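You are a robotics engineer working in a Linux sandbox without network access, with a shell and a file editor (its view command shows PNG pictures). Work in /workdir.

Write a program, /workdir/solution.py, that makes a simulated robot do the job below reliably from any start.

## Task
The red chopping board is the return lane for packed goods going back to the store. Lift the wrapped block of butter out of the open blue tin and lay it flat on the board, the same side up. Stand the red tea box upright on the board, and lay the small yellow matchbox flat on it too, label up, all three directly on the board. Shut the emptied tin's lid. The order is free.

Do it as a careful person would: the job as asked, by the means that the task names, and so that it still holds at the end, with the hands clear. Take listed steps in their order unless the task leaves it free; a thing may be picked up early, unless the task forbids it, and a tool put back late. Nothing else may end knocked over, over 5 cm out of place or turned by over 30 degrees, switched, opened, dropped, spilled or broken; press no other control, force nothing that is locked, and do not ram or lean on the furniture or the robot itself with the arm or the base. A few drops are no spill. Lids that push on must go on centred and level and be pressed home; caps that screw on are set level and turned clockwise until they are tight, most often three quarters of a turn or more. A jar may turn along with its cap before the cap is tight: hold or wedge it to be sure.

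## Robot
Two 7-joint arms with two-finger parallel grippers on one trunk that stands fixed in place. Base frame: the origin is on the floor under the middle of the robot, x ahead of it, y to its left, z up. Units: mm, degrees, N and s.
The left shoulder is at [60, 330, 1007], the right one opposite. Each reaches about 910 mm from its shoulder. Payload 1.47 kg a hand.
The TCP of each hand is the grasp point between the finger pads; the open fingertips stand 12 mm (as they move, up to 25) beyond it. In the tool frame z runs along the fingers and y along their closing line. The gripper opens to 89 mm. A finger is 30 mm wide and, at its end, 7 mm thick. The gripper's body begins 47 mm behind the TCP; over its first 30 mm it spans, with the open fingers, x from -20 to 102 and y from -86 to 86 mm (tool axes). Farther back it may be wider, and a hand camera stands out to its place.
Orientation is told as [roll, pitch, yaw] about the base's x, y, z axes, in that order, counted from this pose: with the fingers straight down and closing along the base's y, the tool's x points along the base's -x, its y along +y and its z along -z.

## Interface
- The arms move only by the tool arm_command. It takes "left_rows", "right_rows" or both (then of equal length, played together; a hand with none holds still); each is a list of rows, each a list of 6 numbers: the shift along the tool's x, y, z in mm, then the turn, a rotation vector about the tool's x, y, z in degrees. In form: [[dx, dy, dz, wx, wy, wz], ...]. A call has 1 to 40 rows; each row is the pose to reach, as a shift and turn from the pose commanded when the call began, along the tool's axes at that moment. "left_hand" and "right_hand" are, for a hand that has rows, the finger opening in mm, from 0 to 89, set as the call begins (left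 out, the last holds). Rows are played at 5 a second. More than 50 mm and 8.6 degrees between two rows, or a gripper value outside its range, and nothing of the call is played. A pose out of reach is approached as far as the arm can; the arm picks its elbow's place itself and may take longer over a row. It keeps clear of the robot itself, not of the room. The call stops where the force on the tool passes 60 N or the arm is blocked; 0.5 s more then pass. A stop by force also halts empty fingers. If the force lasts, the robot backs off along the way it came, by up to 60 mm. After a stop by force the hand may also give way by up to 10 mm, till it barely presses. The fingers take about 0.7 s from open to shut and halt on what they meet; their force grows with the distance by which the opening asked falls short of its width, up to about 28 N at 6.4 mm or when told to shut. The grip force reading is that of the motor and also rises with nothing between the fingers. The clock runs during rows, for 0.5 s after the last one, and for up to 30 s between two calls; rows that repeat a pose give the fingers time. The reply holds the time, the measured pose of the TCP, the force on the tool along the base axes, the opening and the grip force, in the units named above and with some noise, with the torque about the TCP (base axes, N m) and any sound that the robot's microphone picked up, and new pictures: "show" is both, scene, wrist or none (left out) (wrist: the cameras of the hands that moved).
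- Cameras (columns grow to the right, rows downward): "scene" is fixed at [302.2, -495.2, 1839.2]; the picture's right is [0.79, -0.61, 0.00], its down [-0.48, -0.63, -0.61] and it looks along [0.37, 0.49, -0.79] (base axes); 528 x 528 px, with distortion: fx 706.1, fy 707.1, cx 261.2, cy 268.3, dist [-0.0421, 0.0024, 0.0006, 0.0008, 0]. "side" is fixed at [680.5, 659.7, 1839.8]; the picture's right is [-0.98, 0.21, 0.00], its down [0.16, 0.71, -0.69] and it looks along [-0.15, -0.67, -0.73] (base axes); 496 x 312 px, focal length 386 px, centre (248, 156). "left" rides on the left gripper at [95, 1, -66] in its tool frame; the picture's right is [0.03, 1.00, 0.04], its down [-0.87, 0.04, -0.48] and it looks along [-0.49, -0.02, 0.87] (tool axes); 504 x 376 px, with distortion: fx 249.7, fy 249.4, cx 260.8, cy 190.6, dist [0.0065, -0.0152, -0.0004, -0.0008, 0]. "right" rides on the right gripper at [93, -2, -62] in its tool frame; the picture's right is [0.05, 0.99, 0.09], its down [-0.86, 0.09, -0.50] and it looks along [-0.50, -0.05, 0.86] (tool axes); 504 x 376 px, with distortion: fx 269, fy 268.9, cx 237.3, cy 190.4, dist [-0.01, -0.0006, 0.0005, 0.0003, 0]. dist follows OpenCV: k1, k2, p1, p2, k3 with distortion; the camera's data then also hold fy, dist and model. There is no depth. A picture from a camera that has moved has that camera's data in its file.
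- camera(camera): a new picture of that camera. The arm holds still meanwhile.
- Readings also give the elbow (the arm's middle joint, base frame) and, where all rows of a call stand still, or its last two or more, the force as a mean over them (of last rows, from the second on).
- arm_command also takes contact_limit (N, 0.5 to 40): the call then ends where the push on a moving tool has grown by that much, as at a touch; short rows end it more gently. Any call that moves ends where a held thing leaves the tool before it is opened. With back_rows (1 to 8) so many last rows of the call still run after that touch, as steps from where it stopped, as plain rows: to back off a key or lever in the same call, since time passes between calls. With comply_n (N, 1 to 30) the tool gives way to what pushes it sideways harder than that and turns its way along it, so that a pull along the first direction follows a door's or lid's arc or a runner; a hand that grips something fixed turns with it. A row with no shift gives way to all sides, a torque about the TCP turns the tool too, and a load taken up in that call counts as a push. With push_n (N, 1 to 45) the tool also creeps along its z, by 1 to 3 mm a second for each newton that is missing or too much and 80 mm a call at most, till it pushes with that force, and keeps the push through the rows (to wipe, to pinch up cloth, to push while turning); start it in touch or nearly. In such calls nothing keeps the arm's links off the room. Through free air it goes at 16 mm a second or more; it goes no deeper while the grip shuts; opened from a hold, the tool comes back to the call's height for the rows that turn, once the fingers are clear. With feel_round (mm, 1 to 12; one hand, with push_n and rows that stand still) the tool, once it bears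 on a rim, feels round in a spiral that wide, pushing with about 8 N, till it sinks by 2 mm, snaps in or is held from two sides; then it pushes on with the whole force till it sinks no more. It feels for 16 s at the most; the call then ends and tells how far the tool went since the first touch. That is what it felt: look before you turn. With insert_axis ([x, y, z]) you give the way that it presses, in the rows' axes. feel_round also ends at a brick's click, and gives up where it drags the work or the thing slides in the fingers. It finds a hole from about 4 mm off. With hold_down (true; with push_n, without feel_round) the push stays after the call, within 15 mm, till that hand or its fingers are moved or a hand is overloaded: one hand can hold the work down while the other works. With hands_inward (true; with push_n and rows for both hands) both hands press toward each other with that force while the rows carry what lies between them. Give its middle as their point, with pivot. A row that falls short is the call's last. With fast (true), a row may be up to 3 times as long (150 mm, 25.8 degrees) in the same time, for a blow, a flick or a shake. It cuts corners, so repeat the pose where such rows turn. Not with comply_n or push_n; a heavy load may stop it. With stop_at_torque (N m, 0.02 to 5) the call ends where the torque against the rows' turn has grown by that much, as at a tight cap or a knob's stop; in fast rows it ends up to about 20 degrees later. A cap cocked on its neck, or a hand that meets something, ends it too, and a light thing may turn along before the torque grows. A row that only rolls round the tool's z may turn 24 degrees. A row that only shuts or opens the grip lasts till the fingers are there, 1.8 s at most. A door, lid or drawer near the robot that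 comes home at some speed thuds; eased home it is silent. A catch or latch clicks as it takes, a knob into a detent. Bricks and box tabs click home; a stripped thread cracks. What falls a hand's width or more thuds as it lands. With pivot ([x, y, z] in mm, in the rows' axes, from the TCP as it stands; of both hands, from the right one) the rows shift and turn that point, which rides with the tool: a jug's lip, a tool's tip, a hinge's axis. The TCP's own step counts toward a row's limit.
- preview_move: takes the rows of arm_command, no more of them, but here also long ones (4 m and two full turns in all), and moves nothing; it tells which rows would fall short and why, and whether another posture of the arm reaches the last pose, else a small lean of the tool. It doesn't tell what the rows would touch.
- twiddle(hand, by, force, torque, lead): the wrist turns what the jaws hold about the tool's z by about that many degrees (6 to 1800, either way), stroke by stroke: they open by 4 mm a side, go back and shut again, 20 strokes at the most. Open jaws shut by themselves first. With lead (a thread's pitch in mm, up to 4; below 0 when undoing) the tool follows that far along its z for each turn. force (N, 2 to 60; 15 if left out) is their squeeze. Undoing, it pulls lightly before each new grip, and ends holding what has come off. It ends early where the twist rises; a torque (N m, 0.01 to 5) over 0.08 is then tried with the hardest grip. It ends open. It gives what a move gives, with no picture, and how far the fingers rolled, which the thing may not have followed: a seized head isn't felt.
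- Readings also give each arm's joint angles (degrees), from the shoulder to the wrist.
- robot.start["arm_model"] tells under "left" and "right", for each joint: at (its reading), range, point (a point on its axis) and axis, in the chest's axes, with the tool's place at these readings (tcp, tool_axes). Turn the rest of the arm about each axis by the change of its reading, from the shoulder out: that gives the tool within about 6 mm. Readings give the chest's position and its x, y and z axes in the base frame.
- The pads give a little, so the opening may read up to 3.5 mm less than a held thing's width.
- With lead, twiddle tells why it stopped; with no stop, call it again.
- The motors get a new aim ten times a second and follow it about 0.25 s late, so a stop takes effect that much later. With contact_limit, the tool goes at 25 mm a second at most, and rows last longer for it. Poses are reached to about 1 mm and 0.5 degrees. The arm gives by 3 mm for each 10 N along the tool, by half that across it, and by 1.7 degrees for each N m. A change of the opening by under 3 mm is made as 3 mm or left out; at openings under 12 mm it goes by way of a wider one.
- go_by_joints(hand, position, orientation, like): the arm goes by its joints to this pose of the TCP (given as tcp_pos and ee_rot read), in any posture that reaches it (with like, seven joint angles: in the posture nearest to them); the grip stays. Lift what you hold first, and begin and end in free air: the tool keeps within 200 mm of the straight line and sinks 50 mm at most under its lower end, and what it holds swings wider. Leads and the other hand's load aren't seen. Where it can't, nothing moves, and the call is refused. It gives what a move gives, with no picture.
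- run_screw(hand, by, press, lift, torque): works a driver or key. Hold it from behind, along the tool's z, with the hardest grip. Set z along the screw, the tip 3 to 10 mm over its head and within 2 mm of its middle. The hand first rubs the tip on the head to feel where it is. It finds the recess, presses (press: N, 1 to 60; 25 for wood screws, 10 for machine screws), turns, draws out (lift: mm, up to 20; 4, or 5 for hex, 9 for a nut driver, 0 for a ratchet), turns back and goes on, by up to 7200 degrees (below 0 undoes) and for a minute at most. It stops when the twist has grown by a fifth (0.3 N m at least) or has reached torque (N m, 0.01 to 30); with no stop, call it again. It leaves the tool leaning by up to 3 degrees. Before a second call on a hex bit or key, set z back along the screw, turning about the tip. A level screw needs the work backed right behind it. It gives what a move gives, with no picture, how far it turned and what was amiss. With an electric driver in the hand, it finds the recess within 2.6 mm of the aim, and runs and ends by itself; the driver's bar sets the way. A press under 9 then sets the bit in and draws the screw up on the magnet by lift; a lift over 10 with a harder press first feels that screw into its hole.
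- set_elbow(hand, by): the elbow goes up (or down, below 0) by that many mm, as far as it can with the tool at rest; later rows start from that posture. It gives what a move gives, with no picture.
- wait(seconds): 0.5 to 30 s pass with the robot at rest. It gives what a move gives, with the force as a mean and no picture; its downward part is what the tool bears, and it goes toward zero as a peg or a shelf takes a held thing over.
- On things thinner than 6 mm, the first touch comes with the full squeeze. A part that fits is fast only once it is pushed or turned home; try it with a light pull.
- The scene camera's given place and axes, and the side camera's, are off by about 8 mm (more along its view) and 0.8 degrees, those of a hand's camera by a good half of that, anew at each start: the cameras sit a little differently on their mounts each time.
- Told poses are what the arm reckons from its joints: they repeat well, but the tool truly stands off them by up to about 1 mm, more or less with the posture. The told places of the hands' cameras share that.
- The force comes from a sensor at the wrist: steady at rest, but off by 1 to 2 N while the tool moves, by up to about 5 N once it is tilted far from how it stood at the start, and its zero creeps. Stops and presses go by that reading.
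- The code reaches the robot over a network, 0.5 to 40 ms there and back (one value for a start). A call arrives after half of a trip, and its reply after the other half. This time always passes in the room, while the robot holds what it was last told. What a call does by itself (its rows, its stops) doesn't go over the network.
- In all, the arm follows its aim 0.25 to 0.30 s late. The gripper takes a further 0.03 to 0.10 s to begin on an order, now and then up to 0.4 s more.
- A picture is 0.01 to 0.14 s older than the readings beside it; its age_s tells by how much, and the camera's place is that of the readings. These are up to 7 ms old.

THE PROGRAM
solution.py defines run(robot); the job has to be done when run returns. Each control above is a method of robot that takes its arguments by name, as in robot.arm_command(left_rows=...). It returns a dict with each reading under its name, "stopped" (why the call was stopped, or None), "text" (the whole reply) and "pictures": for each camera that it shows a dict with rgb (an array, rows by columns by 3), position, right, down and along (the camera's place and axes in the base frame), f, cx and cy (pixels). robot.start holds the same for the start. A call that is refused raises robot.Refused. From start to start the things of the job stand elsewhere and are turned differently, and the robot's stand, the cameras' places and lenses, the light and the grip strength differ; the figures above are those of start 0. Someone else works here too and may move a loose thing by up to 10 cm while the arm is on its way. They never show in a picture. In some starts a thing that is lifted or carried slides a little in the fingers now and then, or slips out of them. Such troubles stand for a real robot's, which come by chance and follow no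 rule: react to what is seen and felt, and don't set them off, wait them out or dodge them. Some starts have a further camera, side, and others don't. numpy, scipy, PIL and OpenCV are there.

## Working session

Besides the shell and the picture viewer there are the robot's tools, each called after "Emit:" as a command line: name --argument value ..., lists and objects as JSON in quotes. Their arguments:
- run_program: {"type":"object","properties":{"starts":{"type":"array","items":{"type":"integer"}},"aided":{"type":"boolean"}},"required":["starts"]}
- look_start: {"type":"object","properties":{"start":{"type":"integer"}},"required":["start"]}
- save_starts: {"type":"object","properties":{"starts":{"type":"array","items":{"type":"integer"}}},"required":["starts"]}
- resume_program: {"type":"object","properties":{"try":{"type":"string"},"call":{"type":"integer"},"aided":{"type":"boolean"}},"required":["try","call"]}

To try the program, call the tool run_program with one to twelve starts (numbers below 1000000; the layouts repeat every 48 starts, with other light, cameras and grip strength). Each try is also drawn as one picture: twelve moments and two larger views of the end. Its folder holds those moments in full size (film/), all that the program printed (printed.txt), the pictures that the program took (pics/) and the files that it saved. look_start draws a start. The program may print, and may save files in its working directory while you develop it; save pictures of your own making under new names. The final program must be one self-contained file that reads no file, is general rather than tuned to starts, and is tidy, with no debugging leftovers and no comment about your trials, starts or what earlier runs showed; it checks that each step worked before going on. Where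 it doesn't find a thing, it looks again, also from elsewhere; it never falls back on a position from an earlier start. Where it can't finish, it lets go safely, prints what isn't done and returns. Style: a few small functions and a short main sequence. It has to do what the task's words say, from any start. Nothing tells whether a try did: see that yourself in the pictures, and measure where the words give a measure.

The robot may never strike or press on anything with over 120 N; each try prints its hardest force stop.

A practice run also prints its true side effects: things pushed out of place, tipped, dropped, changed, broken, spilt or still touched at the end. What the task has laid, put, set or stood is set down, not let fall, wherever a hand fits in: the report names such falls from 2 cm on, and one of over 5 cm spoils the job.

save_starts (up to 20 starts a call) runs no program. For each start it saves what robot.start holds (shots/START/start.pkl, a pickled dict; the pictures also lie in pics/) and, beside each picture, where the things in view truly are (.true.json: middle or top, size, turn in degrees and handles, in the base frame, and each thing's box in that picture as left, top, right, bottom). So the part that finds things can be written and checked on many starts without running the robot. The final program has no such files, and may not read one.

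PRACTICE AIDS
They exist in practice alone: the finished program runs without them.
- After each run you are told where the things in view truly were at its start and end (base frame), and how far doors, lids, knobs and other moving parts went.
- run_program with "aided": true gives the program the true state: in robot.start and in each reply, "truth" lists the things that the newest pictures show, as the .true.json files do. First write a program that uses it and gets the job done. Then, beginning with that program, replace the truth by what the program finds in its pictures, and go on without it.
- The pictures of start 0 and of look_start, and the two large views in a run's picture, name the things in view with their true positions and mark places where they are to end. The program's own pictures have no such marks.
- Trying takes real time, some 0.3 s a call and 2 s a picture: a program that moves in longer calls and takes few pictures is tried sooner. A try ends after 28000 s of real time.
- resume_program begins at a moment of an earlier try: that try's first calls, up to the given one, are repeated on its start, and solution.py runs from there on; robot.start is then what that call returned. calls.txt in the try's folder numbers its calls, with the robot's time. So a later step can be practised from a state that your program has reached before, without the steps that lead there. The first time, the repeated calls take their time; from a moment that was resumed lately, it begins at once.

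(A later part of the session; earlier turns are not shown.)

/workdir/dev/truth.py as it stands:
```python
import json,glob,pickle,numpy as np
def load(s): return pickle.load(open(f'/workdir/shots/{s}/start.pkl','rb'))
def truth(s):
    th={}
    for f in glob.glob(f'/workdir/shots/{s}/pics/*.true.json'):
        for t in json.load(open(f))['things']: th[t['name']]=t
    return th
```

```bash
cd /workdir; cat src/c_arm.py src/b_world.py
```

```text
# ---------------------------------------------------------------- arms

def steps(way, speed=35):
    """One pose for each row along the waypoints. Going down is slow, to keep any knock soft."""
    poses = []
    for a, b in zip(way, way[1:]):
        count = max(np.linalg.norm((b - a)[:3]) / speed, (a[2] - b[2]) / 9, abs(b - a)[3:].sum() / 7)
        poses.extend(np.linspace(a, b, int(count) + 2)[1:])
    return np.array(poses)


class Arm:
    def __init__(self, world, name):
        self.world, self.robot, self.name = world, world.robot, name
        self.side = 1 if name == "left" else -1
        self.shoulder = np.array([60, 330 * self.side, 1007])
        self.opening = OPEN
        self.load = None  # points on the held thing, in tool axes
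        self.finger_views, self.camera_shift = [], np.zeros(3)

    def read(self, key):
        return np.array(self.world.readings[f"{self.name}_{key}"])

    @property
    def pose(self):
        """The measured pose, its heading counted the way the last joint is wound."""
        pose = np.r_[self.read("tcp_pos"), self.read("ee_rot") + [0, 0, 180]]
        wound = bearing(self.wrist(pose)) + self.side * self.read("joint angles")[6]
        pose[5] = wound + wrap(pose[5] - wound)
        return pose

    def wrist(self, poses):
        return backed(poses, 247)[..., :3] - self.shoulder

    def unwound(self, ways):
        """The same ways with headings that begin within the range of the last joint."""
        first = ways[..., :1, :]
        twist = first[..., 5] - bearing(self.wrist(first))
        return ways + (wrap(twist) - twist)[..., None] * np.eye(6)[5]

    def slack(self, poses):
        """How far (mm or degrees) the poses lie within the arm's limits."""
        wrist = self.wrist(poses)
        along = (wrist * tool_axes(poses)[..., 2]).sum(-1)
        across = np.sqrt((wrist ** 2).sum(-1) - along ** 2) - 76
        return np.min([642 - np.hypot(along, across), np.hypot(wrist[..., 0], wrist[..., 1]) - 150,
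                       wrist[..., 0] - 30, 178 - abs(poses[..., 5] - bearing(wrist))], axis=0)

    def clear_ways(self, ways, opening, obstacles, margin, cost=0):
        """Yields cost, index and poses of the ways that are in reach and clear, the cheapest first."""
        ways = self.unwound(ways)
        slack = self.slack(ways).min(1)
        cost = cost - np.minimum(slack, 30)
        order = np.flatnonzero(slack > 0)[np.argsort(cost[slack > 0])]
        for batch in np.array_split(order, len(order) // 100 + 1):
            for index in batch[is_clear(ways[batch], hand_shape(opening), obstacles, margin)]:
                if is_clear(steps(ways[index], 10)[None], hand_shape(opening), obstacles, margin):
                    yield cost[index], index, ways[index]

    def best_way(self, *arguments):
        for found in self.clear_ways(*arguments):
            return found
        raise Trouble(f"the {self.name} hand has no room or reach")

    def command(self, poses, **options):
        here = self.pose
        axes = tool_axes(here)
        turns = Rotation.from_matrix(axes.T @ tool_axes(poses)).as_rotvec(degrees=True)
        options[f"{self.name}_rows"] = np.c_[(poses[:, :3] - here[:3]) @ axes, turns].tolist()
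        self.world.readings = self.robot.arm_command(**options)
        self.world.clicked |= "click" in str(self.world.readings.get("heard"))
        return self.world.readings["stopped"]

    def move(self, *way, speed=35):
        """Goes through the waypoints, and raises Trouble if the hand does not get there."""
        poses = steps([self.pose, *way], speed)
        for first in range(0, len(poses), 24):
            part = poses[first:first + 24]
            stopped = self.command(part)
            miss = self.pose - part[-1]
            if stopped or np.linalg.norm(miss[:3]) > 10 or abs(wrap(miss[3:])).max() > 5:
                raise Trouble(stopped or f"the {self.name} hand did not reach its pose")

    def feel(self, goal, limit=3):
        """Goes straight to the goal but stops at a touch. Returns the distance that was left."""
        for _ in range(6):
            here = self.pose
            poses = steps([here, goal], 5)
            stopped = self.command(poses[:40], contact_limit=limit)
            if np.linalg.norm((self.pose - here)[:3]) < 1.5 if stopped else len(poses) <= 40:
                break
        return np.linalg.norm((self.pose - goal)[:3])

    def grip(self, opening):
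        if opening != self.opening:
            self.opening = opening
            self.command(np.array([self.pose] * 5), **{f"{self.name}_hand": opening})

    def grip_force(self):
        """The force of the grip once it has settled."""
        forces = [self.read("gripper_force")]
        while len(forces) < 3 or np.ptp(forces[-3:]) > 2 and len(forces) < 9:
            self.world.readings = self.robot.wait(seconds=0.7)
            forces.append(self.read("gripper_force"))
        return np.mean(forces[-3:])

    def raise_elbow(self):
        """Keeps the forearm off the counter."""
        lack = self.shoulder[2] + 250 - self.read("elbow")[2]
        if lack > 75:
            with suppress(self.robot.Refused):
                self.world.readings = self.robot.set_elbow(hand=self.name, by=float(lack))

    def rise(self, height):
        self.move(shifted(self.pose, UP * height), speed=15)

    def retreat(self, length):
        """Goes straight up or back along the fingers, whichever leaves more room."""
        ways = np.linspace(self.pose, [shifted(self.pose, UP * length), backed(self.pose, length)], 8, axis=1)
        space = clearance(ways, hand_shape(self.opening), self.world.obstacles()).clip(max=10)
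        self.move(ways[space.sum(1).argmax(), -1], speed=15)

    def travel(self, goal, obstacles, opening=None):
        """Goes to the goal by the shortest of many ways that is in reach and clear of the obstacles."""
        start, goal = ends = np.r_[[self.pose], self.unwound(goal[None])]
        shape = hand_shape(self.opening)
        shape = shape if self.load is None else np.r_[shape, self.load]
        obstacles = obstacles + [arm.body() for arm in self.world.arms if arm is not self]
        margins = np.minimum((20, 8), clearance(ends, shape, obstacles).min() - 1)
        slack = min(0, self.slack(ends).min() - 1)
        detour = rng.uniform(0, 0.5, (600, 2, 1)) * (ends[::-1] - ends)
        detour[..., :3] += rng.uniform([-220, -180, 0], [60, 180, 260], (600, 2, 3))
        detour[::2, :, 2] = 0
        vias = ends + np.linspace(0, 1, 600)[:, None, None] * detour
        floor = self.world.counter + 190 * (self.load is None and np.linalg.norm((goal - start)[:2]) > 120)
        vias[::3, :, 2] = np.maximum(vias[::3, :, 2], floor)
        ways = np.array([[start, *pair, goal] for pair in vias])
        lengths = np.linalg.norm(np.diff(ways[..., :3], axis=1) * [1, 1, 4], axis=2).sum(1)
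        for margin, way in product(margins, ways[np.lexsort((lengths, vias[..., 2].min(1) < floor))]):
            poses = steps(way, 15)
            if self.slack(poses).min() > slack and is_clear(poses[None], shape, obstacles, margin):
                self.move(*way[1:], speed=35 if self.load is None else 20)
                self.raise_elbow()
                return self.grip(self.opening if opening is None else opening)
        raise Trouble(f"no clear way for the {self.name} hand")

    def park(self):
        goal = np.array([430, 350 * self.side, 1240, 0, 45, -15 * self.side])
        if np.linalg.norm(self.pose - goal) > 10:
            self.travel(goal, self.world.obstacles(), OPEN)

    def take_over(self):
        """Sends the other hand out of the way."""
        for arm in self.world.arms:
            if arm is not self:
                arm.park()

    def body(self):
        """A box round the hand, for the other arm to keep clear of."""
        pose = self.pose
        return Box(pose[:3] + tool_axes(pose) @ [25, 0, -135], pose[5], (170, 180, 330), -pose[4])

    def look(self):
        picture = self.world.picture(self.name)
        if self.opening == OPEN and len(self.finger_views) < 5:
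            self.finger_views.append((View(picture), self.pose))
            self.camera_shift = camera_shift(self.finger_views)
        return View(picture, self)

    def spot(self, name):
        """Finds a thing with the hand's camera. Returns how far it is from where it was expected."""
        return self.world.locate(name, [self.look()])


def best_arm(world, ways, obstacles, margin, cost):
    """The arm that has the cheapest clear way with open fingers, and that way. The other arm makes room."""
    options = [(price, arm, way) for arm in world.arms
               for price, _, way in islice(arm.clear_ways(ways, OPEN, obstacles, margin, cost), 1)]
    if not options:
        raise Trouble("no hand has room or reach")
    _, arm, way = min(options, key=lambda option: option[0] + np.linalg.norm(option[1].wrist(option[2][0])) / 20)
    arm.take_over()
    return arm, way


# ---------------------------------------------------------------- what is known of the room

class World:
    def __init__(self, robot):
        self.robot, self.readings = robot, robot.start
        self.arms = [Arm(self, "left"), Arm(self, "right")]
        self.counter = 900  # the usual height of a kitchen counter, until it has been touched
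        self.things = {"counter": Box((self.counter - 500) * UP, 0, (4000, 4000, 1000))}
        self.tin_home = None  # where the tin stood before it was touched
        self.lid_limit = 105  # how far the lid may be open
        self.clicked = False  # whether the lid's catch has been heard
        self.butter_lifted = False
        self.set_down = set()  # the goods that a hand has set down where they are
        self.lost = dict.fromkeys(GOODS, 0)  # how often they were taken but not set down
        self.views = []

    def obstacles(self, *without):
        return [box for name, box in self.things.items() if name not in without]

    def picture(self, camera):
        return self.robot.camera(camera=camera)["pictures"][camera]

    def locate(self, name, views):
        """Finds a thing in the views. Returns how far it is from where it was expected."""
        place, score = consensus(self, views, name)
        if score < SURE[name]:
            raise Trouble(f"the {name} is not to be seen")
        box = resting(self, name, place)
        expected = self.things.get(name, box)
        self.things[name] = replace(box, yaw=expected.yaw + wrap(box.yaw - expected.yaw, 180))
        if name == "tin":
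            self.things["lid"] = lid_box(box, place[3].clip(0, self.lid_limit))
        return self.things[name].offset(expected)

    def look_over(self, place):
        """Adds a view of a place (x, y, yaw) and its surroundings, from a little elsewhere each time."""
        back, turn = rng.uniform((0, -35), (380, 35), (150, 2)).T
        heading = turn + (self.things["board"].yaw if "board" in self.things else place[2])
        position = np.r_[place[:2], self.counter + 370] - back[:, None] * direction(heading)
        ways = from_above(make_pose(position, 0, 15 + back / 10, heading), 1)
        arm, way = best_arm(self, ways, self.obstacles(), 40, abs(back - 330) / 5 + abs(turn) / 3)
        arm.travel(way[0], self.obstacles(), OPEN)
        self.views.append(arm.look())

    def search(self, name):
        """Looks where the views so far suggest a thing, and then elsewhere until it is found."""
        place, _ = consensus(self, self.views, name)
        for angle in rng.permutation(range(-60, 61, 20)):
            with suppress(Trouble):
                self.look_over(place)
                return self.locate(name, self.views)
            place = np.r_[600 * direction(angle)[:2], angle]
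        raise Trouble(f"the {name} is nowhere to be seen")

    def survey(self):
        self.views = [View(self.picture(camera)) for camera in self.robot.start["pictures"]]
        for name in ("tin", "board", "tea box", "matchbox"):
            self.search(name)
        self.locate_all()

    def locate_all(self):
        for name in ("tin", "board", "tea box", "matchbox"):
            self.locate(name, self.views)
        tin, board = self.things["tin"], self.things["board"]
        if cup := find_cup(self, self.views):
            self.things["cup"] = cup
        try:
            self.locate("butter", self.views)
        except Trouble:  # the walls of the tin may hide it; it is looked for there before it is taken
            if self.things["lid"].pitch < 45:
                raise
            self.things["butter"] = resting(self, "butter", np.r_[tin.centre[:2], tin.yaw])
        foot = np.r_[(self.tin_home or tin).centre[:2], self.counter]  # the shelf begins about over the tin
        yaw = board.yaw + np.clip(wrap(bearing(board.point(-50, 0) - foot) - 90 - board.yaw, 180), -12, 12)
        self.things.setdefault("shelf", Box(foot + 300 * direction(yaw) + (SHELF + 300) * UP, yaw, (600, 2000, 600)))
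        self.things["counter"].centre[2] = self.counter - 500
```

```bash
cd /workdir; cat src/d_carry.py src/e_tin.py
```

```text
# ---------------------------------------------------------------- carrying

def span(box, heading):
    """The width of a box between the fingers of a hand with that heading."""
    return box.size[int(abs(wrap(heading - box.yaw, 180)) < 45)]


def loose(box, heading):
    """An opening that passes round the box."""
    return min(span(box, heading) + 22, OPEN)


def lane(world, name):
    """Where along the board a thing belongs."""
    return -GOODS[name] * np.sign(world.things["board"].local(world.things["tin"].centre)[1])


def free_spots(world, name, halt_cost):
    """Places for a thing and their costs: on the board, or before it as a halt on the way there."""
    board, size = world.things["board"], SIZES[name]
    x, y, turn = grid(range(-190, 51, 15), range(-240, 241, 15), range(0, 360, 15))
    spots = Box(board.point(x, y, (size[2] - board.size[2]) / 2), board.yaw + turn, size)
    margin = inset(spots, board)
    on_board = margin > 18
    beside = (x < -80) & (room(spots, [board]) > 15)
    spots.centre[on_board, 2] += board.size[2]
    space = room(spots, world.obstacles(name, "counter", "board"))
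    astray = abs(y - lane(world, name))
    remote = 2 * (x - 20).clip(0) + 0.3 * (abs(y) - 150).clip(0)
    cost = remote + np.where(on_board, astray + 0.2 * abs(x + 40) + (30 - margin).clip(0), halt_cost + 0.1 * astray)
    usable = (on_board | beside) & (space > 25)
    return spots.pick(usable), (cost - 0.5 * np.minimum(space, 90))[usable]


def set_down_way(world, arm, name, hold, spots, costs):
    """Cost, place and way for setting down the thing, when it is held at that pose."""
    poses = carried(hold, world.things[name], spots)
    aslant = abs(np.sin(np.radians(poses[:, 5] - bearing(spots.centre - arm.shoulder))))
    descent = world.counter + LIFTS[name] + SIZES[name][2] - spots.top
    ways = np.stack([shifted(poses, UP * descent[:, None]), poses, backed(poses, 75)], 1)
    opening, obstacles = loose(world.things[name], hold[5]), world.obstacles(name, "counter", "board")
    cost, index, way = arm.best_way(ways, opening, obstacles, 11, costs + 15 * aslant)
    return cost, spots.pick(index), way


def grasps(world, name, along, margin):
    """Yields cost, arm and way for taking a thing, that share of its length off its middle."""
    box, obstacles = world.things[name], world.obstacles(name, "counter", "board")
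    pitch = np.array([0, 15, 30, 45])
    half, (cos, sin, _) = box.size[2] / 2, direction(pitch).T
    height = np.maximum(half - 42 * cos + 15.5 * sin, (3 if name == "matchbox" else 14) + 15.5 * sin - half)
    for arm, heading in product(world.arms, box.yaw + np.arange(0, 360, 90 if name == "matchbox" else 180)):
        tips = box.point(0, 0, height) + (10 * sin[:, None] + along * span(box, heading + 90)) * direction(heading)
        holds = tips_at(tips, 0, pitch, heading, span(box, heading))
        ways = np.stack([backed(holds, 72 + half / 2), holds, shifted(holds, UP * LIFTS[name])], 1)
        space = clearance(holds, hand_shape(OPEN), obstacles).clip(max=12)
        costs = abs(pitch - 20) / 2 + 3 * span(box, heading) - 8 * space
        for cost, _, way in arm.clear_ways(ways, loose(box, heading), obstacles, margin, costs):
            yield cost, arm, way


def choose_grasp(world, name, halt_cost):
    """The arm and the way to take a thing that lead to the best place for it."""
    spots, options = free_spots(world, name, halt_cost), []
    for margin, along in product((6, 2), (0, -0.2, 0.2, -0.35, 0.35)):
        for cost, arm, way in grasps(world, name, along, margin):
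            with suppress(Trouble):
                options.append((cost + set_down_way(world, arm, name, way[1], *spots)[0], arm, way))
        if options:
            return min(options, key=lambda option: option[0])[1:]
    raise Trouble(f"no hand has room or reach to carry the {name}")


def close_on(world, arm, name):
    """Closes the fingers on a thing, which lines it up with them. If it is soft or was lost, they close tighter."""
    box, pose = world.things[name], arm.pose
    width = span(box, pose[5])
    for squeeze, enough in GRIPS[name]:
        arm.grip(width + squeeze)
        arm.grip(width - squeeze)
        if (force := arm.grip_force()) > enough + 2 * world.lost[name]:
            break
    axes = tool_axes(pose)
    centre = box.centre - axes[:, 1] * ((box.centre - pose[:3]) @ axes[:, 1])
    world.things[name] = Box(centre, box.yaw + wrap(pose[5] - box.yaw, 90), box.size)
    world.set_down.discard(name)
    world.lost[name] += 1
    arm.load = (world.things[name].grown(0, 0, 24).edge_points() - pose[:3]) @ axes  # it may sag in the fingers
    if arm.read("grip_width") > width + 8 or force < 1.5:
        raise Trouble(f"the fingers did not close on the {name}")


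def lift(world, arm, name, height):
    """Lifts the thing that lies between the fingers. Returns the pose of the hold."""
    hold = arm.pose
    close_on(world, arm, name)
    arm.rise(height)
    if arm.read("gripper_force") < 1:
        raise Trouble(f"the {name} did not come along")
    return hold


def pick_up(world, name, halt_cost):
    """Takes a thing from the counter or the board. Returns the arm and the pose of its hold."""
    for _ in range(4):
        arm, way = choose_grasp(world, name, halt_cost)
        box = world.things[name]
        arm.take_over()
        arm.travel(way[0], world.obstacles(), OPEN)
        if arm.spot(name) < 25:
            way = carried(way, box, world.things[name])
            arm.move(way[0])
            arm.grip(loose(world.things[name], way[0, 5]))
            if arm.feel(way[1]) < 4 and arm.spot(name) < 15:
                return arm, lift(world, arm, name, LIFTS[name])
            arm.move(way[0], speed=15)
            arm.spot(name)
    raise Trouble(f"the fingers did not get round the {name}")


def put_down(world, arm, name, hold, halt_cost):
    """Sets the held thing down until it touches, lets go and looks where it stands."""
    _, spot, way = set_down_way(world, arm, name, hold, *free_spots(world, name, halt_cost))
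    arm.travel(way[0], world.obstacles(name))
    if arm.feel(shifted(way[1], -20 * UP)) < 2:
        raise Trouble(f"the {name} did not touch down")
    arm.load = None
    arm.grip(loose(spot, way[1, 5]))
    world.things[name] = spot
    world.set_down.add(name)
    world.lost[name] -= 1
    arm.move(backed(arm.pose, 75), speed=15)
    arm.grip(OPEN)
    arm.spot(name)


def on_board(world, name):
    return name in world.set_down and inset(world.things[name], world.things["board"]) > 5


def bring_to_board(world, name):
    for halt_cost in (500 if name == "butter" else 70, 500, 500):  # soft butter is handled as little as possible
        if not on_board(world, name):
            in_tin = name == "butter" and butter_in_tin(world)
            arm, hold = lift_butter(world) if in_tin else pick_up(world, name, halt_cost)
            put_down(world, arm, name, hold, halt_cost)
    if not on_board(world, name):
        raise Trouble(f"the {name} did not get onto the board")


# ---------------------------------------------------------------- the tin

def tin_arm(world):
    arm = min(world.arms, key=lambda arm: np.linalg.norm(world.things["tin"].centre - arm.shoulder))
    arm.take_over()
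    return arm


def inspect_tin(world, arm):
    """Looks straight down at the tin, and updates it, its lid and what lies in it."""
    for _ in range(3):
        tin = world.things["tin"]
        back, turn = grid(range(0, 100, 10), range(-45, 46, 15))
        position = tin.centre + 140 * UP - (55 + back[:, None]) * direction(tin.yaw + turn)
        ways = from_above(make_pose(position, 0, 34 + back / 4, tin.yaw + turn), 1)
        way = arm.best_way(ways, OPEN, world.obstacles(), 15, back + 3 * abs(turn))[2]
        arm.travel(way[1], world.obstacles(), OPEN)
        views, full = [arm.look()], butter_in_tin(world)
        if world.locate("tin", views) < 25:
            if full:
                world.locate("butter", views)
            return world.things["tin"]
    raise Trouble("the tin does not stay in its place")


def note_tin_at(world, goal):
    """Notes that the tin has been moved, with its lid and what lies in it."""
    tin = world.things["tin"]
    for name in ["lid", "tin"] + ["butter"] * butter_in_tin(world):
        box = world.things[name]
        world.things[name] = replace(box, centre=goal.point(*tin.local(box.centre)), yaw=box.yaw + goal.yaw - tin.yaw)


def work_place(world, arm):
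    """The tin's own place, or one before it, that is clear of the shelf and in reach of an upright hand."""
    home, turn = world.tin_home, np.array([0, -15, 15, -30, 30])
    length = max(np.linalg.norm((home.centre - arm.shoulder)[:2]) - 605,
                 75 - world.things["shelf"].distance(home.centre + 600 * UP))
    places = replace(home, centre=home.centre - length * direction(home.yaw + turn), yaw=home.yaw + 0 * turn)
    space = room(places, world.obstacles("counter", "tin", "lid", "butter"))
    return home if length < 20 else places.pick(np.argmin(abs(turn) / 3 - 5 * np.minimum(space, 15)))


def drag_tin(world, arm, goal):
    """Pinches a side wall and slides the tin to the goal."""
    tin = world.things["tin"]
    if room(goal, world.obstacles("counter", "tin", "lid", "butter")) < 0:
        raise Trouble("there is no room before the tin")
    side, x, pitch = grid((-1, 1), (-25, -10, 5), (25, 35, 45))
    pinch = make_pose(tin.point(x, side * (tin.size[1] - WALL) / 2, tin.size[2] / 2 - 3), 0, pitch, tin.yaw)
    there = clearance(carried(pinch, tin, goal), hand_shape(30), world.obstacles("tin", "lid", "butter"))
    cost = abs(x + 10) / 5 - np.minimum(there, 15)
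    way = arm.best_way(from_above(pinch, 55), 30, world.obstacles(), 4, cost)[2]
    arm.travel(way[0], world.obstacles(), 30)
    if arm.feel(way[1]) > 4:
        raise Trouble("the hand did not get over the tin's wall")
    arm.grip(0)
    arm.move(carried(arm.pose, tin, goal), speed=8)
    note_tin_at(world, goal)
    arm.grip(30)
    arm.rise(55)


def leaning(tin, side, points, leans, opening):
    """Poses of a hand that leans over the tin with its fingertips round the points, but beside the lid's tab."""
    return tips_at(points + 35 * side * direction(tin.yaw + 90), leans * side, 0, tin.yaw + 90 * side, opening)


def sweep_lid(world, arm, angles, radii, heights):
    """Leads the outer fingertip along the lid's arc."""
    tin, ways = world.things["tin"], []
    for side in (1, -1):
        poses = leaning(tin, side, lid_point(tin, *np.array([angles, radii, heights])), 35, 60)
        poses = shifted(poses, -30 * side * tool_axes(poses)[..., 1])
        ways.append([backed(poses[0], 50), *poses])
    turns = abs(wrap(np.array(ways)[:, 0, 5] - arm.pose[5]))
    way = arm.best_way(np.array(ways), 60, world.obstacles("tin", "lid", "butter"), 10, turns / 5)[2]
    arm.travel(way[0], world.obstacles(), 60)
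    if arm.feel(way[1]) > 5:
        raise Trouble("the hand met the edge of the lid")
    arm.move(*way[2:], speed=8)
    world.things["lid"] = lid_box(tin, angles[-1])


def open_lid(world, arm):
    sweep_lid(world, arm, (min(world.things["lid"].pitch, 88), 103), (105, 105), (-25, -10))
    arm.move(backed(arm.pose, 50))


def fold_way(tin, angle, side, lean, halt, goal):
    """The hand takes the lid's edge between its fingers, tilts it to the halt, lines up with it and leads it on."""
    keys = np.array([(angle, lean), (halt, lean + angle - halt), (halt, 90 - halt), (55, 35)])
    angles, leans = (np.interp(np.arange(10) / 3, range(4), values) for values in keys.T)
    cos, sin, _ = direction(angles + leans - 90).T
    poses = leaning(tin, side, lid_point(tin, angles, 132 - 16 / cos - 16 * cos, 16 * sin - 2), leans, 40)
    return [backed(poses[0], 60), *poses, carried(poses[-1], tin, goal)]


def fold_lid(world, arm):
    """Shuts the lid half way and slides the tin home by it. A mere push might slide the empty tin away."""
    tin, angle = world.things["tin"], world.things["lid"].pitch
    home = world.tin_home or tin
    almost_home = replace(home, centre=home.point(-10, 0))  # once shut, it can be pushed on but not pulled back
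    options = list(product((1, -1), (20, 25, 30), np.minimum((65, 70, 75, 80), angle), (almost_home, tin)))
    costs = np.array([abs(lean - 25) + abs(halt - 70) + 99 * (goal is tin) for _, lean, halt, goal in options])
    ways = np.array([fold_way(tin, angle, *option) for option in options])
    _, index, way = arm.best_way(ways, 75, world.obstacles("tin", "lid", "butter"), 15, costs)
    _, lean, _, goal = options[index]
    arm.travel(way[0], world.obstacles(), 75)
    if arm.feel(way[1]) > 5:
        raise Trouble("the hand met the edge of the lid")
    cos, sin, _ = direction(abs(angle + lean - 90))
    arm.grip(round((32 * sin + 7) / cos) + 6)
    for pose in way[2:8]:
        arm.command(steps([arm.pose, pose], 5))
    arm.grip(0)
    if not 1 < arm.read("grip_width") < 14:
        raise Trouble("the fingers did not close on the lid")
    arm.move(*way[8:], speed=8)
    world.things["lid"] = lid_box(tin, 55)
    note_tin_at(world, goal)
    arm.grip(60)


def press_lid(world, arm):
    """Swings the lid down and presses it, harder each time, until its catch clicks."""
    angles, world.clicked = np.linspace(world.things["lid"].pitch, 0, 6), False
    sweep_lid(world, arm, angles, 118 - angles / 12, 10 + angles / 5)
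    above = shifted(arm.pose, 60 * UP)
    for force in (12, 25, 40):
        arm.feel(shifted(above, -120 * UP), limit=force)
        if world.clicked:
            break
    arm.move(above, speed=15)


def shut_lid(world):
    arm = tin_arm(world)
    for _ in range(3):
        tin = inspect_tin(world, arm)
        if world.things["lid"].pitch > 65:
            if tin.offset(place := work_place(world, arm)) > 25:
                drag_tin(world, arm, place)
                inspect_tin(world, arm)
            fold_lid(world, arm)
        press_lid(world, arm)
        inspect_tin(world, arm)
        if world.things["lid"].pitch < (10 if world.clicked else 2):
            world.lid_limit = 0
            return
    raise Trouble("the lid does not stay shut")


def push_tin_back(world):
    """Pushes the tin back to where it stood, with both fingers on its front."""
    arm = tin_arm(world)
    for _ in range(3):
        tin, home = inspect_tin(world, arm), world.tin_home
        if home is None or home.local(tin.centre)[0] > -25:
            return
        pitch = np.array([35, 25, 15])
        touch = tips_at(tin.point(-tin.size[0] / 2 - 13, 0, -10), 0, pitch, tin.yaw, OPEN)
        before = shifted(touch, -15 * direction(tin.yaw))
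        ways = np.stack([shifted(before, 90 * UP), before, touch, carried(touch, tin, home)], 1)
        way = arm.best_way(ways, OPEN, world.obstacles("tin", "lid", "butter"), 5, -pitch)[2]
        arm.travel(way[0], world.obstacles())
        if arm.feel(way[1]) > 5:
            raise Trouble("the hand met something before the tin")
        arm.move(*way[2:], speed=6)
        note_tin_at(world, home)
        arm.move(backed(arm.pose, 60))
    raise Trouble("the tin did not go back to its place")
```

```bash
cd /workdir; cat src/f_butter.py src/g_main.py; cat dev/w1.py
```

```text
# ---------------------------------------------------------------- the butter in the tin
# The hand fits round the butter only when it lies along a diagonal of the tin,
# so a fingertip first pushes it there. A place of the butter is (x, y, turn in radians) in the
# axes of the tin, and points in those axes are complex numbers.

BUTTER, INSIDE = np.divide(SIZES["butter"][:2], 2), np.divide(SIZES["tin"][:2], 2) - WALL
SHIFTS = np.arange(-66, 67)
DIPS = [(46, 6.8), (-46, 6.8), (0, 6.8), (0, 14)]  # finger and depth
TIP_FRICTION, WALL_FRICTION, GYRATION = 0.2, 0.4, 54


def butter_in_tin(world):
    return bool(abs(world.things["tin"].local(world.things["butter"].centre))[:2].max() < 70)


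def round_butter(world):
    """The obstacles round the butter. The lid counts as thick, so that no part of the hand gets behind it."""
    lid = world.things["lid"]
    return world.obstacles("butter") + [replace(lid, centre=lid.point(-6, 0, 46)).grown(12, 0, 96)]


def awkwardness(places):
    """Below 0.5 where the fingers get round the butter with ease."""
    askew = abs(wrap(np.degrees(places[..., 2]), 180)) - 38
    return np.hypot(np.hypot(places[..., 0], places[..., 1]) / 32, askew / 13)


def depths(places, points):
    """The points in the axes of the butter, and how deep they lie under its ends and its sides."""
    local = (points - (places[..., :1] + 1j * places[..., 1:2])) * np.exp(-1j * places[..., 2:])
    return local, BUTTER[0] - abs(local.real), BUTTER[1] - abs(local.imag)


def shove(lever, normal, depth, drag, friction):
    """How the butter gives way to a contact that reaches that deep into it and drags along it."""
    lever, depth, drag = lever / normal / GYRATION, depth.clip(0), (drag / normal).imag
    a, b = -lever.imag, lever.real
    rub = ((1 + a * a) * drag - a * b * depth) / np.maximum((1 + b * b) * depth - a * b * drag, 1e-6)
    rub = rub.clip(-friction, friction)
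    push = depth / np.maximum(1 + a * (a + b * rub), 0.5)
    shift = push * (1 + 1j * rub) * normal
    return np.stack([shift.real, shift.imag, push * (a + b * rub) / GYRATION], -1)


def slide(places, points, step):
    """Where the butter gets to after a small step of the fingertip's points, and how far it is jammed."""
    each, moved = np.arange(len(places)), np.zeros_like(places)
    for _ in range(3):
        now = places + moved
        local, end, side = depths(now, points)
        deepest, turn = (each, np.minimum(end, side).argmax(1)), np.exp(1j * now[:, 2])
        local, end, side = local[deepest], end[deepest], side[deepest]
        normal = -np.where(end < side, np.copysign(1, local.real), 1j * np.copysign(1, local.imag))
        contacts = [(local * turn, normal * turn, np.minimum(end, side), step, TIP_FRICTION)]
        for axis, unit in enumerate((1, 1j)):
            out = np.copysign(1, now[:, axis]) * unit
            corner = (np.copysign(BUTTER[0], (out / turn).real) + 1j * np.copysign(BUTTER[1], (out / turn).imag)) * turn
            contacts.append((corner, -out, abs(now[:, axis]) + (corner / out).real - INSIDE[axis], 0, WALL_FRICTION))
        for lever, normal, depth, drag, friction in contacts:
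            slip = drag - moved[:, 0] - 1j * (moved[:, 1] + moved[:, 2] * lever)
            moved += shove(lever, normal, depth, slip, friction)
    return places + moved, np.minimum(end, side)


def roll_out(places, tips, count=16):
    """The places along strokes, given by the fingertip's points at both ends, up to any jam."""
    step, found, free = (tips[:, 1] - tips[:, 0]) / count, [places], np.ones(len(places), bool)
    for number in range(1, count + 1):
        places, jam = slide(found[-1], tips[:, 0] + number * step, step[:, 0])
        free &= jam < 1.2
        found.append(np.where(free[:, None], places, found[-1]))
    return np.stack(found[1:], 1)


def dip(finger, depth, roll, heading):
    """Dips a finger below the butter's top in the middle of the tin. Returns the hand's pose, points round the
    dipped part, and which of the SHIFTS along x and along y keep the hand off the walls and the open lid.

    A finger is given as the opening with the sign of its side, or as 0 for both, shut.
    """
    pose, shape = make_pose(0 * UP, roll, 0, heading), hand_shape(abs(finger))
    points, own = shape @ tool_axes(pose).T, shape[:, 1] * finger >= 0
    lowest = points[own, 2].min()
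    pose[:3] = np.r_[-points[own & (shape[:, 2] > 22), :2].mean(0), abs(roll) / 8 - depth - lowest]
    points += pose[:3]
    wet = points[own & (points[:, 2] < 0.8)] @ [1, 1j, 0]
    corners = wet[(wet[:, None] * np.exp(-1j * np.radians(heading + np.arange(45, 360, 90)))).real.argmax(0)]
    outline = np.r_[corners, (corners + np.roll(corners, 1)) / 2]
    height = points[:, 2] - (SIZES["tin"][2] - FLOOR - SIZES["butter"][2])
    free = np.array([abs(abs(np.unique(points[height < 3, axis].round()) + SHIFTS[:, None]) - wall).min(1) > 4.6
                     for axis, wall in enumerate(INSIDE + WALL / 2)])
    free[0] &= SHIFTS + (points[:, 0] - 0.15 * height.clip(0, 130))[height > 0].max() < INSIDE[0] - 1
    return pose, outline, free


@lru_cache(None)
def strokes():
    """Many strokes that keep off the tin: the opening, and at both ends the pose and the dipped part's outline."""
    found = []
    for (finger, depth), heading in product(DIPS, range(0, 360, 10)):
        poses, outlines, free = map(np.array, zip(*(dip(finger, depth, roll, heading) for roll in range(-28, 29, 7))))
        rolls = rng.integers(len(poses), size=(6000, 2))
        rolls = rolls[free.any(2).all(1)[rolls].all(1)]
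        wishes = rng.uniform(-1, 1, (len(rolls), 2, 2)) * [[66], [45]]
        spots = (abs(wishes.cumsum(1)[..., None] - SHIFTS) + 999 * ~free[rolls]).argmin(-1)
        roll, x, y = np.int32(np.linspace(*np.dstack([rolls, spots]).swapaxes(0, 1), 9).round()).T
        shifts = SHIFTS[spots] @ [1, 1j]
        other = shifts[:, 0] + 1j * finger * np.exp(1j * np.radians(heading))  # an idle finger stays outside
        usable = (free[roll, 0, x] & free[roll, 1, y]).all(1) & (abs(abs(np.diff(shifts)[:, 0]) - 40) < 28)
        usable &= (finger == 0) | (abs(other.real) > INSIDE[0]) | (abs(other.imag) > INSIDE[1])
        found.append((np.full(usable.sum(), abs(finger)), (poses[rolls] + SHIFTS[spots] @ np.eye(6)[:2])[usable],
                      (outlines[rolls] + shifts[..., None])[usable]))
    return [np.concatenate(part) for part in zip(*found)]


def plan_push(place, tips):
    """The stroke, and the share of it, that begins the best series of up to four pushes."""
    places, costs, firsts, best = place[None], np.zeros(1), None, (np.inf, None)
    for _ in range(4):
        state, stroke = rng.integers((len(places), len(tips)), size=(200000, 2)).T
        gap = -np.minimum(*depths(places[state], tips[stroke, 0])[1:]).max(1)
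        state, stroke = np.unique(np.c_[state, stroke][(gap > 3.5) & (gap < 18)], axis=0).T
        ends = roll_out(places[state], tips[stroke])
        push, step = np.nonzero(abs((ends - places[state, None]) / [4, 4, 0.07]).max(-1) > 1)
        if len(push) == 0:
            break
        firsts = np.c_[stroke[push], (step + 1) / ends.shape[1]] if firsts is None else firsts[state[push]]
        places = ends[push, step]
        costs = costs[state[push]] + 0.2 + 0.08 * awkwardness(places)
        order = np.argsort(costs + awkwardness(places).clip(0.45), kind="stable")
        best = min(best, (costs[order[0]] + 2 * max(awkwardness(places[order[0]]), 0.45), tuple(firsts[order[0]])))
        if best[0] < costs.min() + 1.3:
            break
        distinct = order[np.sort(np.unique(np.round(places[order] / [5, 5, 0.1]), axis=0, return_index=True)[1])[:100]]
        places, costs, firsts = places[distinct], costs[distinct], firsts[distinct]
    if best[1] is None:
        raise Trouble("no finger gets down beside the butter")
    return int(best[1][0]), best[1][1]


def choose_push(world, arm, blocked):
    """The opening and the way for the next push. It does not begin near any of the blocked poses."""
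    tin, butter = world.things["tin"], world.things["butter"]
    openings, ends, tips = strokes()
    ends = arm.unwound(carried(ends, Box((tin.centre[2] - butter.top) * UP, 0, tin.size), tin))
    usable = arm.slack(np.concatenate([ends, shifted(ends, 85 * UP)], 1)).min(1) > 3
    for pose in blocked:
        usable &= (abs(ends[:, 0] - pose) > [4, 4, 4, 5, 5, 15]).any(1)
    for opening in np.unique(openings):
        shape, some = hand_shape(opening), usable & (openings == opening)
        usable[some] = is_clear(ends[some], shape[::20], world.obstacles("tin", "lid", "butter"), 15)
        usable[some] &= is_clear(ends[some, :1], shape[shape[:, 2] > 10], [butter.grown(4, 4, 0)], 0.5)
    index, share = plan_push(np.r_[tin.local(butter.centre)[:2], np.radians(butter.yaw - tin.yaw)], tips[usable])
    start, end = ends[usable][index]
    return int(openings[usable][index]), np.linspace(start, start + share * (end - start), 10)


def push_butter(world, arm, opening, way):
    """Dips a finger beside the butter and pushes it. Returns whether the finger got down."""
    arm.travel(shifted(way[0], UP * 85), world.obstacles(), opening)
    down = arm.feel(way[0]) < 3.5
    if down:
        way = shifted(way, (arm.pose[2] - way[0, 2] + 0.5) * bool(world.readings["stopped"]) * UP)
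        arm.move(*way[1:], speed=4)
        arm.move(way[-2])
    arm.rise(85)
    return down


def butter_ways(world, arm, opening, margin):
    """Yields ways on which the fingers go down round the butter and swing it to the middle of the tin.

    The knuckles stay near the middle all along, so at first the hand leans toward the butter.
    """
    tin, butter, obstacles = world.things["tin"], world.things["butter"], round_butter(world)
    along, depth, twist, x, y = grid(range(-9, 10, 3), (10, 12, 15, 19), (0, -2, 2), range(-6, 7, 3), range(-6, 7, 3))
    heading = tin.yaw + 180 + wrap(butter.yaw - tin.yaw, 180) + twist
    tips = butter.point(along, 0, butter.size[2] / 2 - depth)
    lean = (tips - tin.point(x, y)) @ [1, 1j, 0] / np.exp(1j * np.radians(heading))
    roll, pitch = np.degrees(-lean.imag / 75), np.degrees(lean.real / 75)
    swing = lean.imag[:, None] * direction(heading - 90)
    ways = from_above(tips_at(tips, roll, pitch, heading, opening), 105)
    held = Box(butter.centre + swing, heading, butter.size)
    fits = (inset(held, tin) > WALL - 2) & (depth > 4 + abs(lean.imag) * opening / 150)
    cost = abs(along) + abs(twist) + np.hypot(x, y) / 2 - depth / 2
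    for _, index, way in arm.clear_ways(ways[fits], opening, obstacles + [butter], margin, cost[fits]):
        upright = tips_at((tips + swing)[fits][index], 0, *way[1, 4:], opening)
        if arm.slack(upright) > 0 and clearance(upright, hand_shape(opening), obstacles) > margin:
            yield *way, upright


def reach_round_butter(world, arm):
    """Brings the fingers round the butter. Returns whether there was room for that."""
    for margin, opening in product((4.5, 3), (68, 64)):
        for above, round_it, upright in butter_ways(world, arm, opening, margin):
            arm.travel(above, world.obstacles(), opening)
            if arm.feel(round_it) > 4:
                raise Trouble("the hand met something on its way to the butter")
            arm.move(upright, speed=4)
            return True
    return False


def lift_butter(world):
    """Makes room round the butter and lifts it out of the tin. Returns the arm and the pose of its hold."""
    arm, opened, blocked = tin_arm(world), False, []
    for _ in range(25):
        tin = inspect_tin(world, arm)
        world.tin_home = world.tin_home or tin
        if tin.offset(place := work_place(world, arm)) > (45 if place is world.tin_home else 25):
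            drag_tin(world, arm, place)
        elif not opened or world.things["lid"].pitch < 93:
            open_lid(world, arm)
            opened = True
        elif reach_round_butter(world, arm):
            world.butter_lifted = True
            return arm, lift(world, arm, "butter", tin.size[2] + 25)
        else:
            opening, way = choose_push(world, arm, blocked)
            if not push_butter(world, arm, opening, way):
                blocked.append(way[0])
    raise Trouble("the fingers find no room round the butter")


# ---------------------------------------------------------------- the job

def touch_board(world):
    """Finds the height of the counter by touching the board."""
    board = world.things["board"]
    y, turn = grid(range(-120, 121, 20), range(-60, 61, 20))
    ways = from_above(tips_at(board.point(-65, y, 6), 0, 35, board.yaw + turn, OPEN), 70)
    arm, way = best_arm(world, ways, world.obstacles("board", "counter"), 35, abs(y) / 20 + abs(turn) / 5)
    arm.travel(way[0], world.obstacles(), OPEN)
    if not 1 < arm.feel(shifted(way[1], -25 * UP), limit=4) < 55:
        raise Trouble("the hand did not find the top of the board")
    lowest = (arm.pose[2] + hand_shape(OPEN) @ tool_axes(arm.pose)[2]).min()
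    world.counter = lowest - board.size[2]
    arm.rise(70)
    world.locate_all()


def clear_hands(world):
    """Sets down whatever is held, lets go and parks both hands."""
    for arm in world.arms:
        with suppress(Trouble, world.robot.Refused):
            if arm.load is not None and arm.read("gripper_force") > 1:
                arm.feel(shifted(arm.pose, (world.counter + 25 - arm.pose[2]) * UP))
            if arm.load is not None or arm.read("gripper_force") > 5 and arm.read("grip_width") > 1:
                arm.grip(min(OPEN, int(arm.read("grip_width")) + 16))
            arm.load = None
            lack = world.counter + 165 - arm.pose[2]
            if lack > 5 or clearance(arm.pose, hand_shape(arm.opening), world.obstacles()) < 15:
                arm.retreat(np.clip(lack, 50, 100))
        with suppress(Trouble, world.robot.Refused):
            arm.park()


def attempt(world, step, *arguments):
    """Does a step; after trouble it clears the hands, looks round and tries again."""
    for _ in range(6):
        try:
            step(world, *arguments)
            return True
        except (Trouble, world.robot.Refused) as trouble:
            print(f"{step.__name__}: {trouble}")
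            clear_hands(world)
            with suppress(Trouble):
                world.survey()
    return False


def carrying_order(world):
    """The tall tea box goes first, unless it would then stand nearer to the matchbox than it does now."""
    board, tea_box, matchbox = (world.things[name] for name in ("board", "tea box", "matchbox"))
    later = board.point(-40, lane(world, "tea box"))
    now, then = np.linalg.norm(([tea_box.centre, later] - matchbox.centre)[:, :2], axis=1)
    return ["matchbox", "tea box", "butter"] if then < min(now, 200) else ["tea box", "matchbox", "butter"]


def left_undone(world):
    undone = [f"the {name} is not on the board" for name in GOODS if not on_board(world, name)]
    if world.lid_limit:
        undone.append("the lid is not shut")
    if world.tin_home and np.linalg.norm(world.things["tin"].centre - world.tin_home.centre) > 40:
        undone.append("the tin is not back in its place")
    return undone


def run(robot):
    world = World(robot)
    if not (attempt(world, World.survey) and attempt(world, touch_board)):
        print("Nothing is done: the things were not found.")
        return
    for _ in range(2):
        for name in carrying_order(world):
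            attempt(world, bring_to_board, name)
        if world.lid_limit and not butter_in_tin(world):
            attempt(world, shut_lid)
        attempt(world, push_tin_back)
        clear_hands(world)
        attempt(world, World.survey)
        clear_hands(world)
        if not left_undone(world):
            print("Done.")
            return
    print("Not done:", "; ".join(left_undone(world)))

# ---- logging of the vision against the truth
LOG=open('trace.txt','w')
def say(*a): print(*a,file=LOG,flush=True)
_loc=World.locate
def _locate(s,name,views):
    try: d=_loc(s,name,views)
    except Trouble: say('   see %s FAILED %.2f'%(name,_last[0])); raise
    b=s.things[name]; t=s.robot.box(name) if s.robot.K else None; o='   see %s #%d s%.2f moved %.0f'%(name,len(s.robot.log)-1,_last[0],d)
    if t is not None:
        e=np.linalg.norm((b.centre-t.centre)[:2]); o+=' err %s %.1f'%(b.centre-t.centre,wrap(b.yaw-t.yaw,180))
        if name=='tin': o+=' lid %.0f/%.0f'%(s.things['lid'].pitch,s.robot.box('lid').pitch)
        if e>8 or abs(wrap(b.yaw-t.yaw,180))>8: o+=' BAD'
    if name=='butter' and butter_in_tin(s): o+=' rel %s %.0f'%(s.things['tin'].local(b.centre)[:2],wrap(b.yaw-s.things['tin'].yaw,180))
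    say(o); return d
World.locate=_locate
_con=consensus; _last=[0]
def consensus(*a):
    r=_con(*a); _last[0]=r[1]; return r
_fc=find_cup
def find_cup(w,v):
    r=_fc(w,v); say('   cup',r and r.centre,'%.2f'%getattr(w,'cupvotes',0)); return r
def _tr(f):
    def g(*a,**k):
        if a[0].robot.n>MAXCALLS: raise SystemExit('too long')
        r=f(*a,**k)
        if f.__name__!='reach_round_butter' or r: say(f.__name__+('_x' if f.__name__=='push_butter' and not r else ''),*[x.name if isinstance(x,Arm) else x for x in a if isinstance(x,(str,Arm))],'t=%.0f call %d'%(a[0].readings['time_s'],a[0].robot.n))
        return r
    g.__name__=f.__name__; return g
for _n in 'touch_board pick_up put_down drag_tin open_lid push_butter reach_round_butter fold_lid lift_butter shut_lid push_tin_back clear_hands'.split():
    if _n in globals(): globals()[_n]=_tr(globals()[_n])
_co=close_on
def close_on(w,arm,name):
    try: return _co(w,arm,name)
    finally: say('   grip',name,arm.opening,arm.read('grip_width'),arm.read('gripper_force'))
MAXCALLS=600
_run=run
def run(robot):
    spy=Spy(robot)
    try: _run(spy)
    finally: pickle.dump(spy.log,open('log.pkl','wb')); pickle.dump(spy.moves,open('moves.pkl','wb')); print('t=%.0f calls %d'%(spy.last['time_s'],spy.n))
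```

```bash
cd /workdir; cat dev/data.py; cat dev/v11.py; cat dev/aid.py; cat dev/x15.py; cat dev/sub.py; head -30 runs/090_start144/trace.txt; ls runs | tail -30; du -sh runs
```

```text
import os; os.environ["OMP_NUM_THREADS"]=os.environ["OPENBLAS_NUM_THREADS"]="1"
import sys,glob,os; sys.path.insert(0,'/workdir/dev')
from truth import *; from logs import *; from mont import mont
exec(open('/workdir/src/a_geo.py').read())
def boxes(K):
    B={}
    if 'pantry tin lid' in K:
        L=K['pantry tin lid']; yaw=float(bearing(np.array(L['axis']))-90); B['tin']=Box(np.array(L['pivot'])-65*direction(yaw)-52*UP,yaw,SIZES['tin'],name="tin"); B['lid']=lid_box(B['tin'],L['now'])
    for n,m in {'board':'chopping board','cup':'mate cup','tea box':'tea box','matchbox':'matchbox','butter':'butter'}.items():
        if m in K: B[n]=Box(np.array(K[m]['centre'],float),wrap(K[m].get('yaw',0),180),SIZES[n])
    return B
def shots():
    for s in range(36):
        st=load(s); B=boxes(truth(s))
        for c,p in st['pictures'].items(): yield f's{s}',c,p,B,st
LOGS='022_start0 024_start1 024_start2 024_start10 024_start11 024_start19 024_start31 028_start20 028_start25 028_start27'.split()
def logged(logs=LOGS):
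    for d in logs:
        for i,e in enumerate(loadlog(d)):
            if e[0]!='start': yield f'{d}:{i}',e[1],e[2],boxes(e[4]),e[5]
def draw(view,p,items,crop=None):
    lens=np.array([[p["f"],0,p["cx"]],[0,p.get("fy",p["f"]),p["cy"]],UP])
    im=cv2.undistort(np.ascontiguousarray(p['rgb'][...,::-1]),lens,np.array(p.get('dist',[0.]*5)))
    k=2; im=cv2.resize(im,None,fx=k,fy=k,interpolation=cv2.INTER_CUBIC)
    for b,col in items:
        if b is None: continue
        P=b.edge_points().reshape(12,-1,3); px=(view.project(P)+0.5+0.5j)*k-0.5-0.5j; ok=(P-view.position)@np.array(p['along'])>10
        for e,o in zip(px,ok):
            if o.sum()>1: cv2.polylines(im,[np.int32(np.c_[e[o].real,e[o].imag]*16)],False,col,1,cv2.LINE_AA,4)
    if crop is not None:
        c=view.project(crop[0])*k; r=int(crop[1]*k); im=cv2.getRectSubPix(im,(r*8//3,2*r),(float(np.clip(c.real,0,im.shape[1]-1)),float(np.clip(c.imag,0,im.shape[0]-1))))
    return im
from data import *
ims=[]
for a in sys.argv[1:]:
    d,idx=a.split(':'); L=loadlog(d)
    for i in map(int,idx.split(',')): ims.append((f'{d} {i} {L[i][1]}',L[i][2]['rgb'][...,::-1]))
cv2.imwrite('m0.png',mont(ims,min(4,len(ims)),480,360))

# ======== practice aid: truth instead of vision, logging
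import pickle
np.set_printoptions(precision=1,suppress=True,linewidth=200)
class Spy:
    def __init__(s,robot): s.r=robot; s.start=robot.start; s.Refused=robot.Refused; s.K={}; s.log=[]; s.moves=[]; s.n=0; s.last=robot.start; s.note(robot.start,'start')
    def note(s,r,n):
        for t in r.get('truth',[]) or []: s.K[t['name']]=t
        for c,p in (r.get('pictures') or {}).items(): s.log.append((n,c,dict(p,rgb=cv2.imencode('.jpg',np.array(p['rgb']),[1,98,cv2.IMWRITE_JPEG_SAMPLING_FACTOR,cv2.IMWRITE_JPEG_SAMPLING_FACTOR_444])[1]),r.get('truth'),dict(s.K),{k:v for k,v in s.last.items() if k.startswith(('left_','right_'))}))
        if r.get('heard'): say('   heard',r['heard'])
    def __getattr__(s,n):
        def f(**kw):
            r=getattr(s.r,n)(**kw); s.n+=1; s.note(r,n)
            if 'left_tcp_pos' in r: s.last=r; s.moves.append((s.n,{k:v for k,v in r.items() if k not in('pictures','text','truth')}))
            return r
        return f
    def fresh(s):
        for c in ('scene','side','right','left'):
            tr=s.r.camera(camera=c).get('truth',[]) or []
            for t in tr: s.K[t['name']]=t
            if {'butter','pantry tin lid'}<={t['name'] for t in tr}: return
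        print('stale')
    def box(s,name):
        if name in('tin','lid'):
            L=s.K['pantry tin lid']; yaw=float(bearing(np.array(L['axis']))-90); tin=Box(np.array(L['pivot'])-65*direction(yaw)-52*UP,yaw,SIZES['tin'],name="tin")
            return tin if name=='tin' else lid_box(tin,L['now'])
        t=s.K.get({'board':'chopping board','cup':'mate cup'}.get(name,name))
        if t is None: return None
        return Box(np.array(t['centre'],float),wrap(t['yaw'],180),SIZES[name])
    def rel(s,tag=''):
        tin,b=s.box('tin'),s.box('butter')
        print(tag,'butter',tin.local(b.centre)[:2],'%.0f'%wrap(b.yaw-tin.yaw,180),'tin',tin.centre[:2],'%.0f'%tin.yaw,'lid %.0f'%s.box('lid').pitch)
def _run(robot):
    w=World(robot); a=w.arms[0]; a.opening=66
    def g(o):
        a.grip(o); print(o,a.read('grip_width'),a.read('gripper_force'),w.readings.get('heard') or '',(w.readings['stopped'] or '')[28:60],end=' '); print('F %.1f'%a.grip_force(),a.read('grip_width'))
    p=a.pose
    a.grip(85); a.move(shifted(p,-40*direction(p[5]))); a.grip(73); g(67)
    a.grip(85); a.move(p)
    a.grip(75); g(65)
    a.grip(76); g(64)
    a.rise(62); print(a.read('grip_width'),a.read('gripper_force'),a.read('ft_force'))
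    a.feel(shifted(a.pose,-80*UP)); a.grip(85); a.rise(80)
def sub(f,*pairs):
    f=f if '/' in f else '/workdir/src/'+f
    s=open(f).read()
    for a,b in pairs:
        assert s.count(a)==1,(f,a,s.count(a)); s=s.replace(a,b)
    open(f,'w').write(s)
   see tin #8 s0.71 moved 0 err [ 11.8 -11.3  -2. ] -89.6 lid 78/89 BAD
   see board #9 s0.89 moved 0 err [-1.   0.9 -2. ] -0.2
   see tea box #10 s0.93 moved 0 err [-1.7  0.8 -2. ] -2.0
   see matchbox #11 s0.93 moved 0 err [-0.4  0.6 -2. ] -0.1
   see tin #11 s1.01 moved 3 err [ 11.1 -11.9  -2. ] 89.1 lid 79/89 BAD
   see board #11 s1.19 moved 0 err [-0.9  0.9 -2. ] -0.1
   see tea box #11 s1.23 moved 0 err [-1.8  0.8 -2. ] -2.1
   see matchbox #11 s1.23 moved 0 err [-0.6  0.8 -2. ] -0.2
   cup [507.6 494.5 947.5] 0.00
   see butter FAILED 0.42
   see tin #11 s1.01 moved 3 err [  9.4 -11.3  -0.4] 89.7 lid 78/89 BAD
   see board #11 s1.18 moved 2 err [-2.6  0.9 -0.4] -0.2
   see tea box #11 s1.23 moved 2 err [-2.4  1.4 -0.4] -2.1
   see matchbox #11 s1.23 moved 2 err [-0.7  0.5 -0.4] -0.3
   cup [509.2 492.7 949.1] 0.00
   see butter FAILED 0.60
touch_board t=60 call 23
   see tea box #12 s1.21 moved 4 err [-0.4  0.4 -0.4] -0.5
   see tea box #13 s0.77 moved 3 err [-2.7 -0.6 -0.4] 0.1
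   grip tea box 67 68.8 5.3
pick_up tea box t=85 call 33
   see tea box #14 s1.01 moved 3 err [-0.7  1.6 -0.4] 0.1
put_down left tea box t=99 call 40
   see matchbox #15 s1.23 moved 1 err [-0.8 -0.9 -0.4] -0.5
   see matchbox #16 s1.23 moved 1 err [-0.5 -1.5 -0.4] -0.5
   grip matchbox 35 38.0 19.3
pick_up matchbox t=121 call 51
   see matchbox #17 s1.21 moved 1 err [-1.  -0.5 -0.4] -0.6
put_down left matchbox t=133 call 58
   see tin #18 s0.66 moved 3 err [ 10.7 -10.6  -0.4] 88.9 lid 0/89 BAD
088_start112
088_start113
088_start114
088_start115
088_start116
089_start117
089_start118
089_start119
089_start120
089_start121
089_start122
089_start123
089_start124
089_start125
089_start126
089_start127
089_start128
090_start117
090_start129
090_start130
090_start131
090_start144
090_start145
090_start146
090_start147
090_start148
090_start149
090_start150
090_start151
091_start146
3.9G	runs
```

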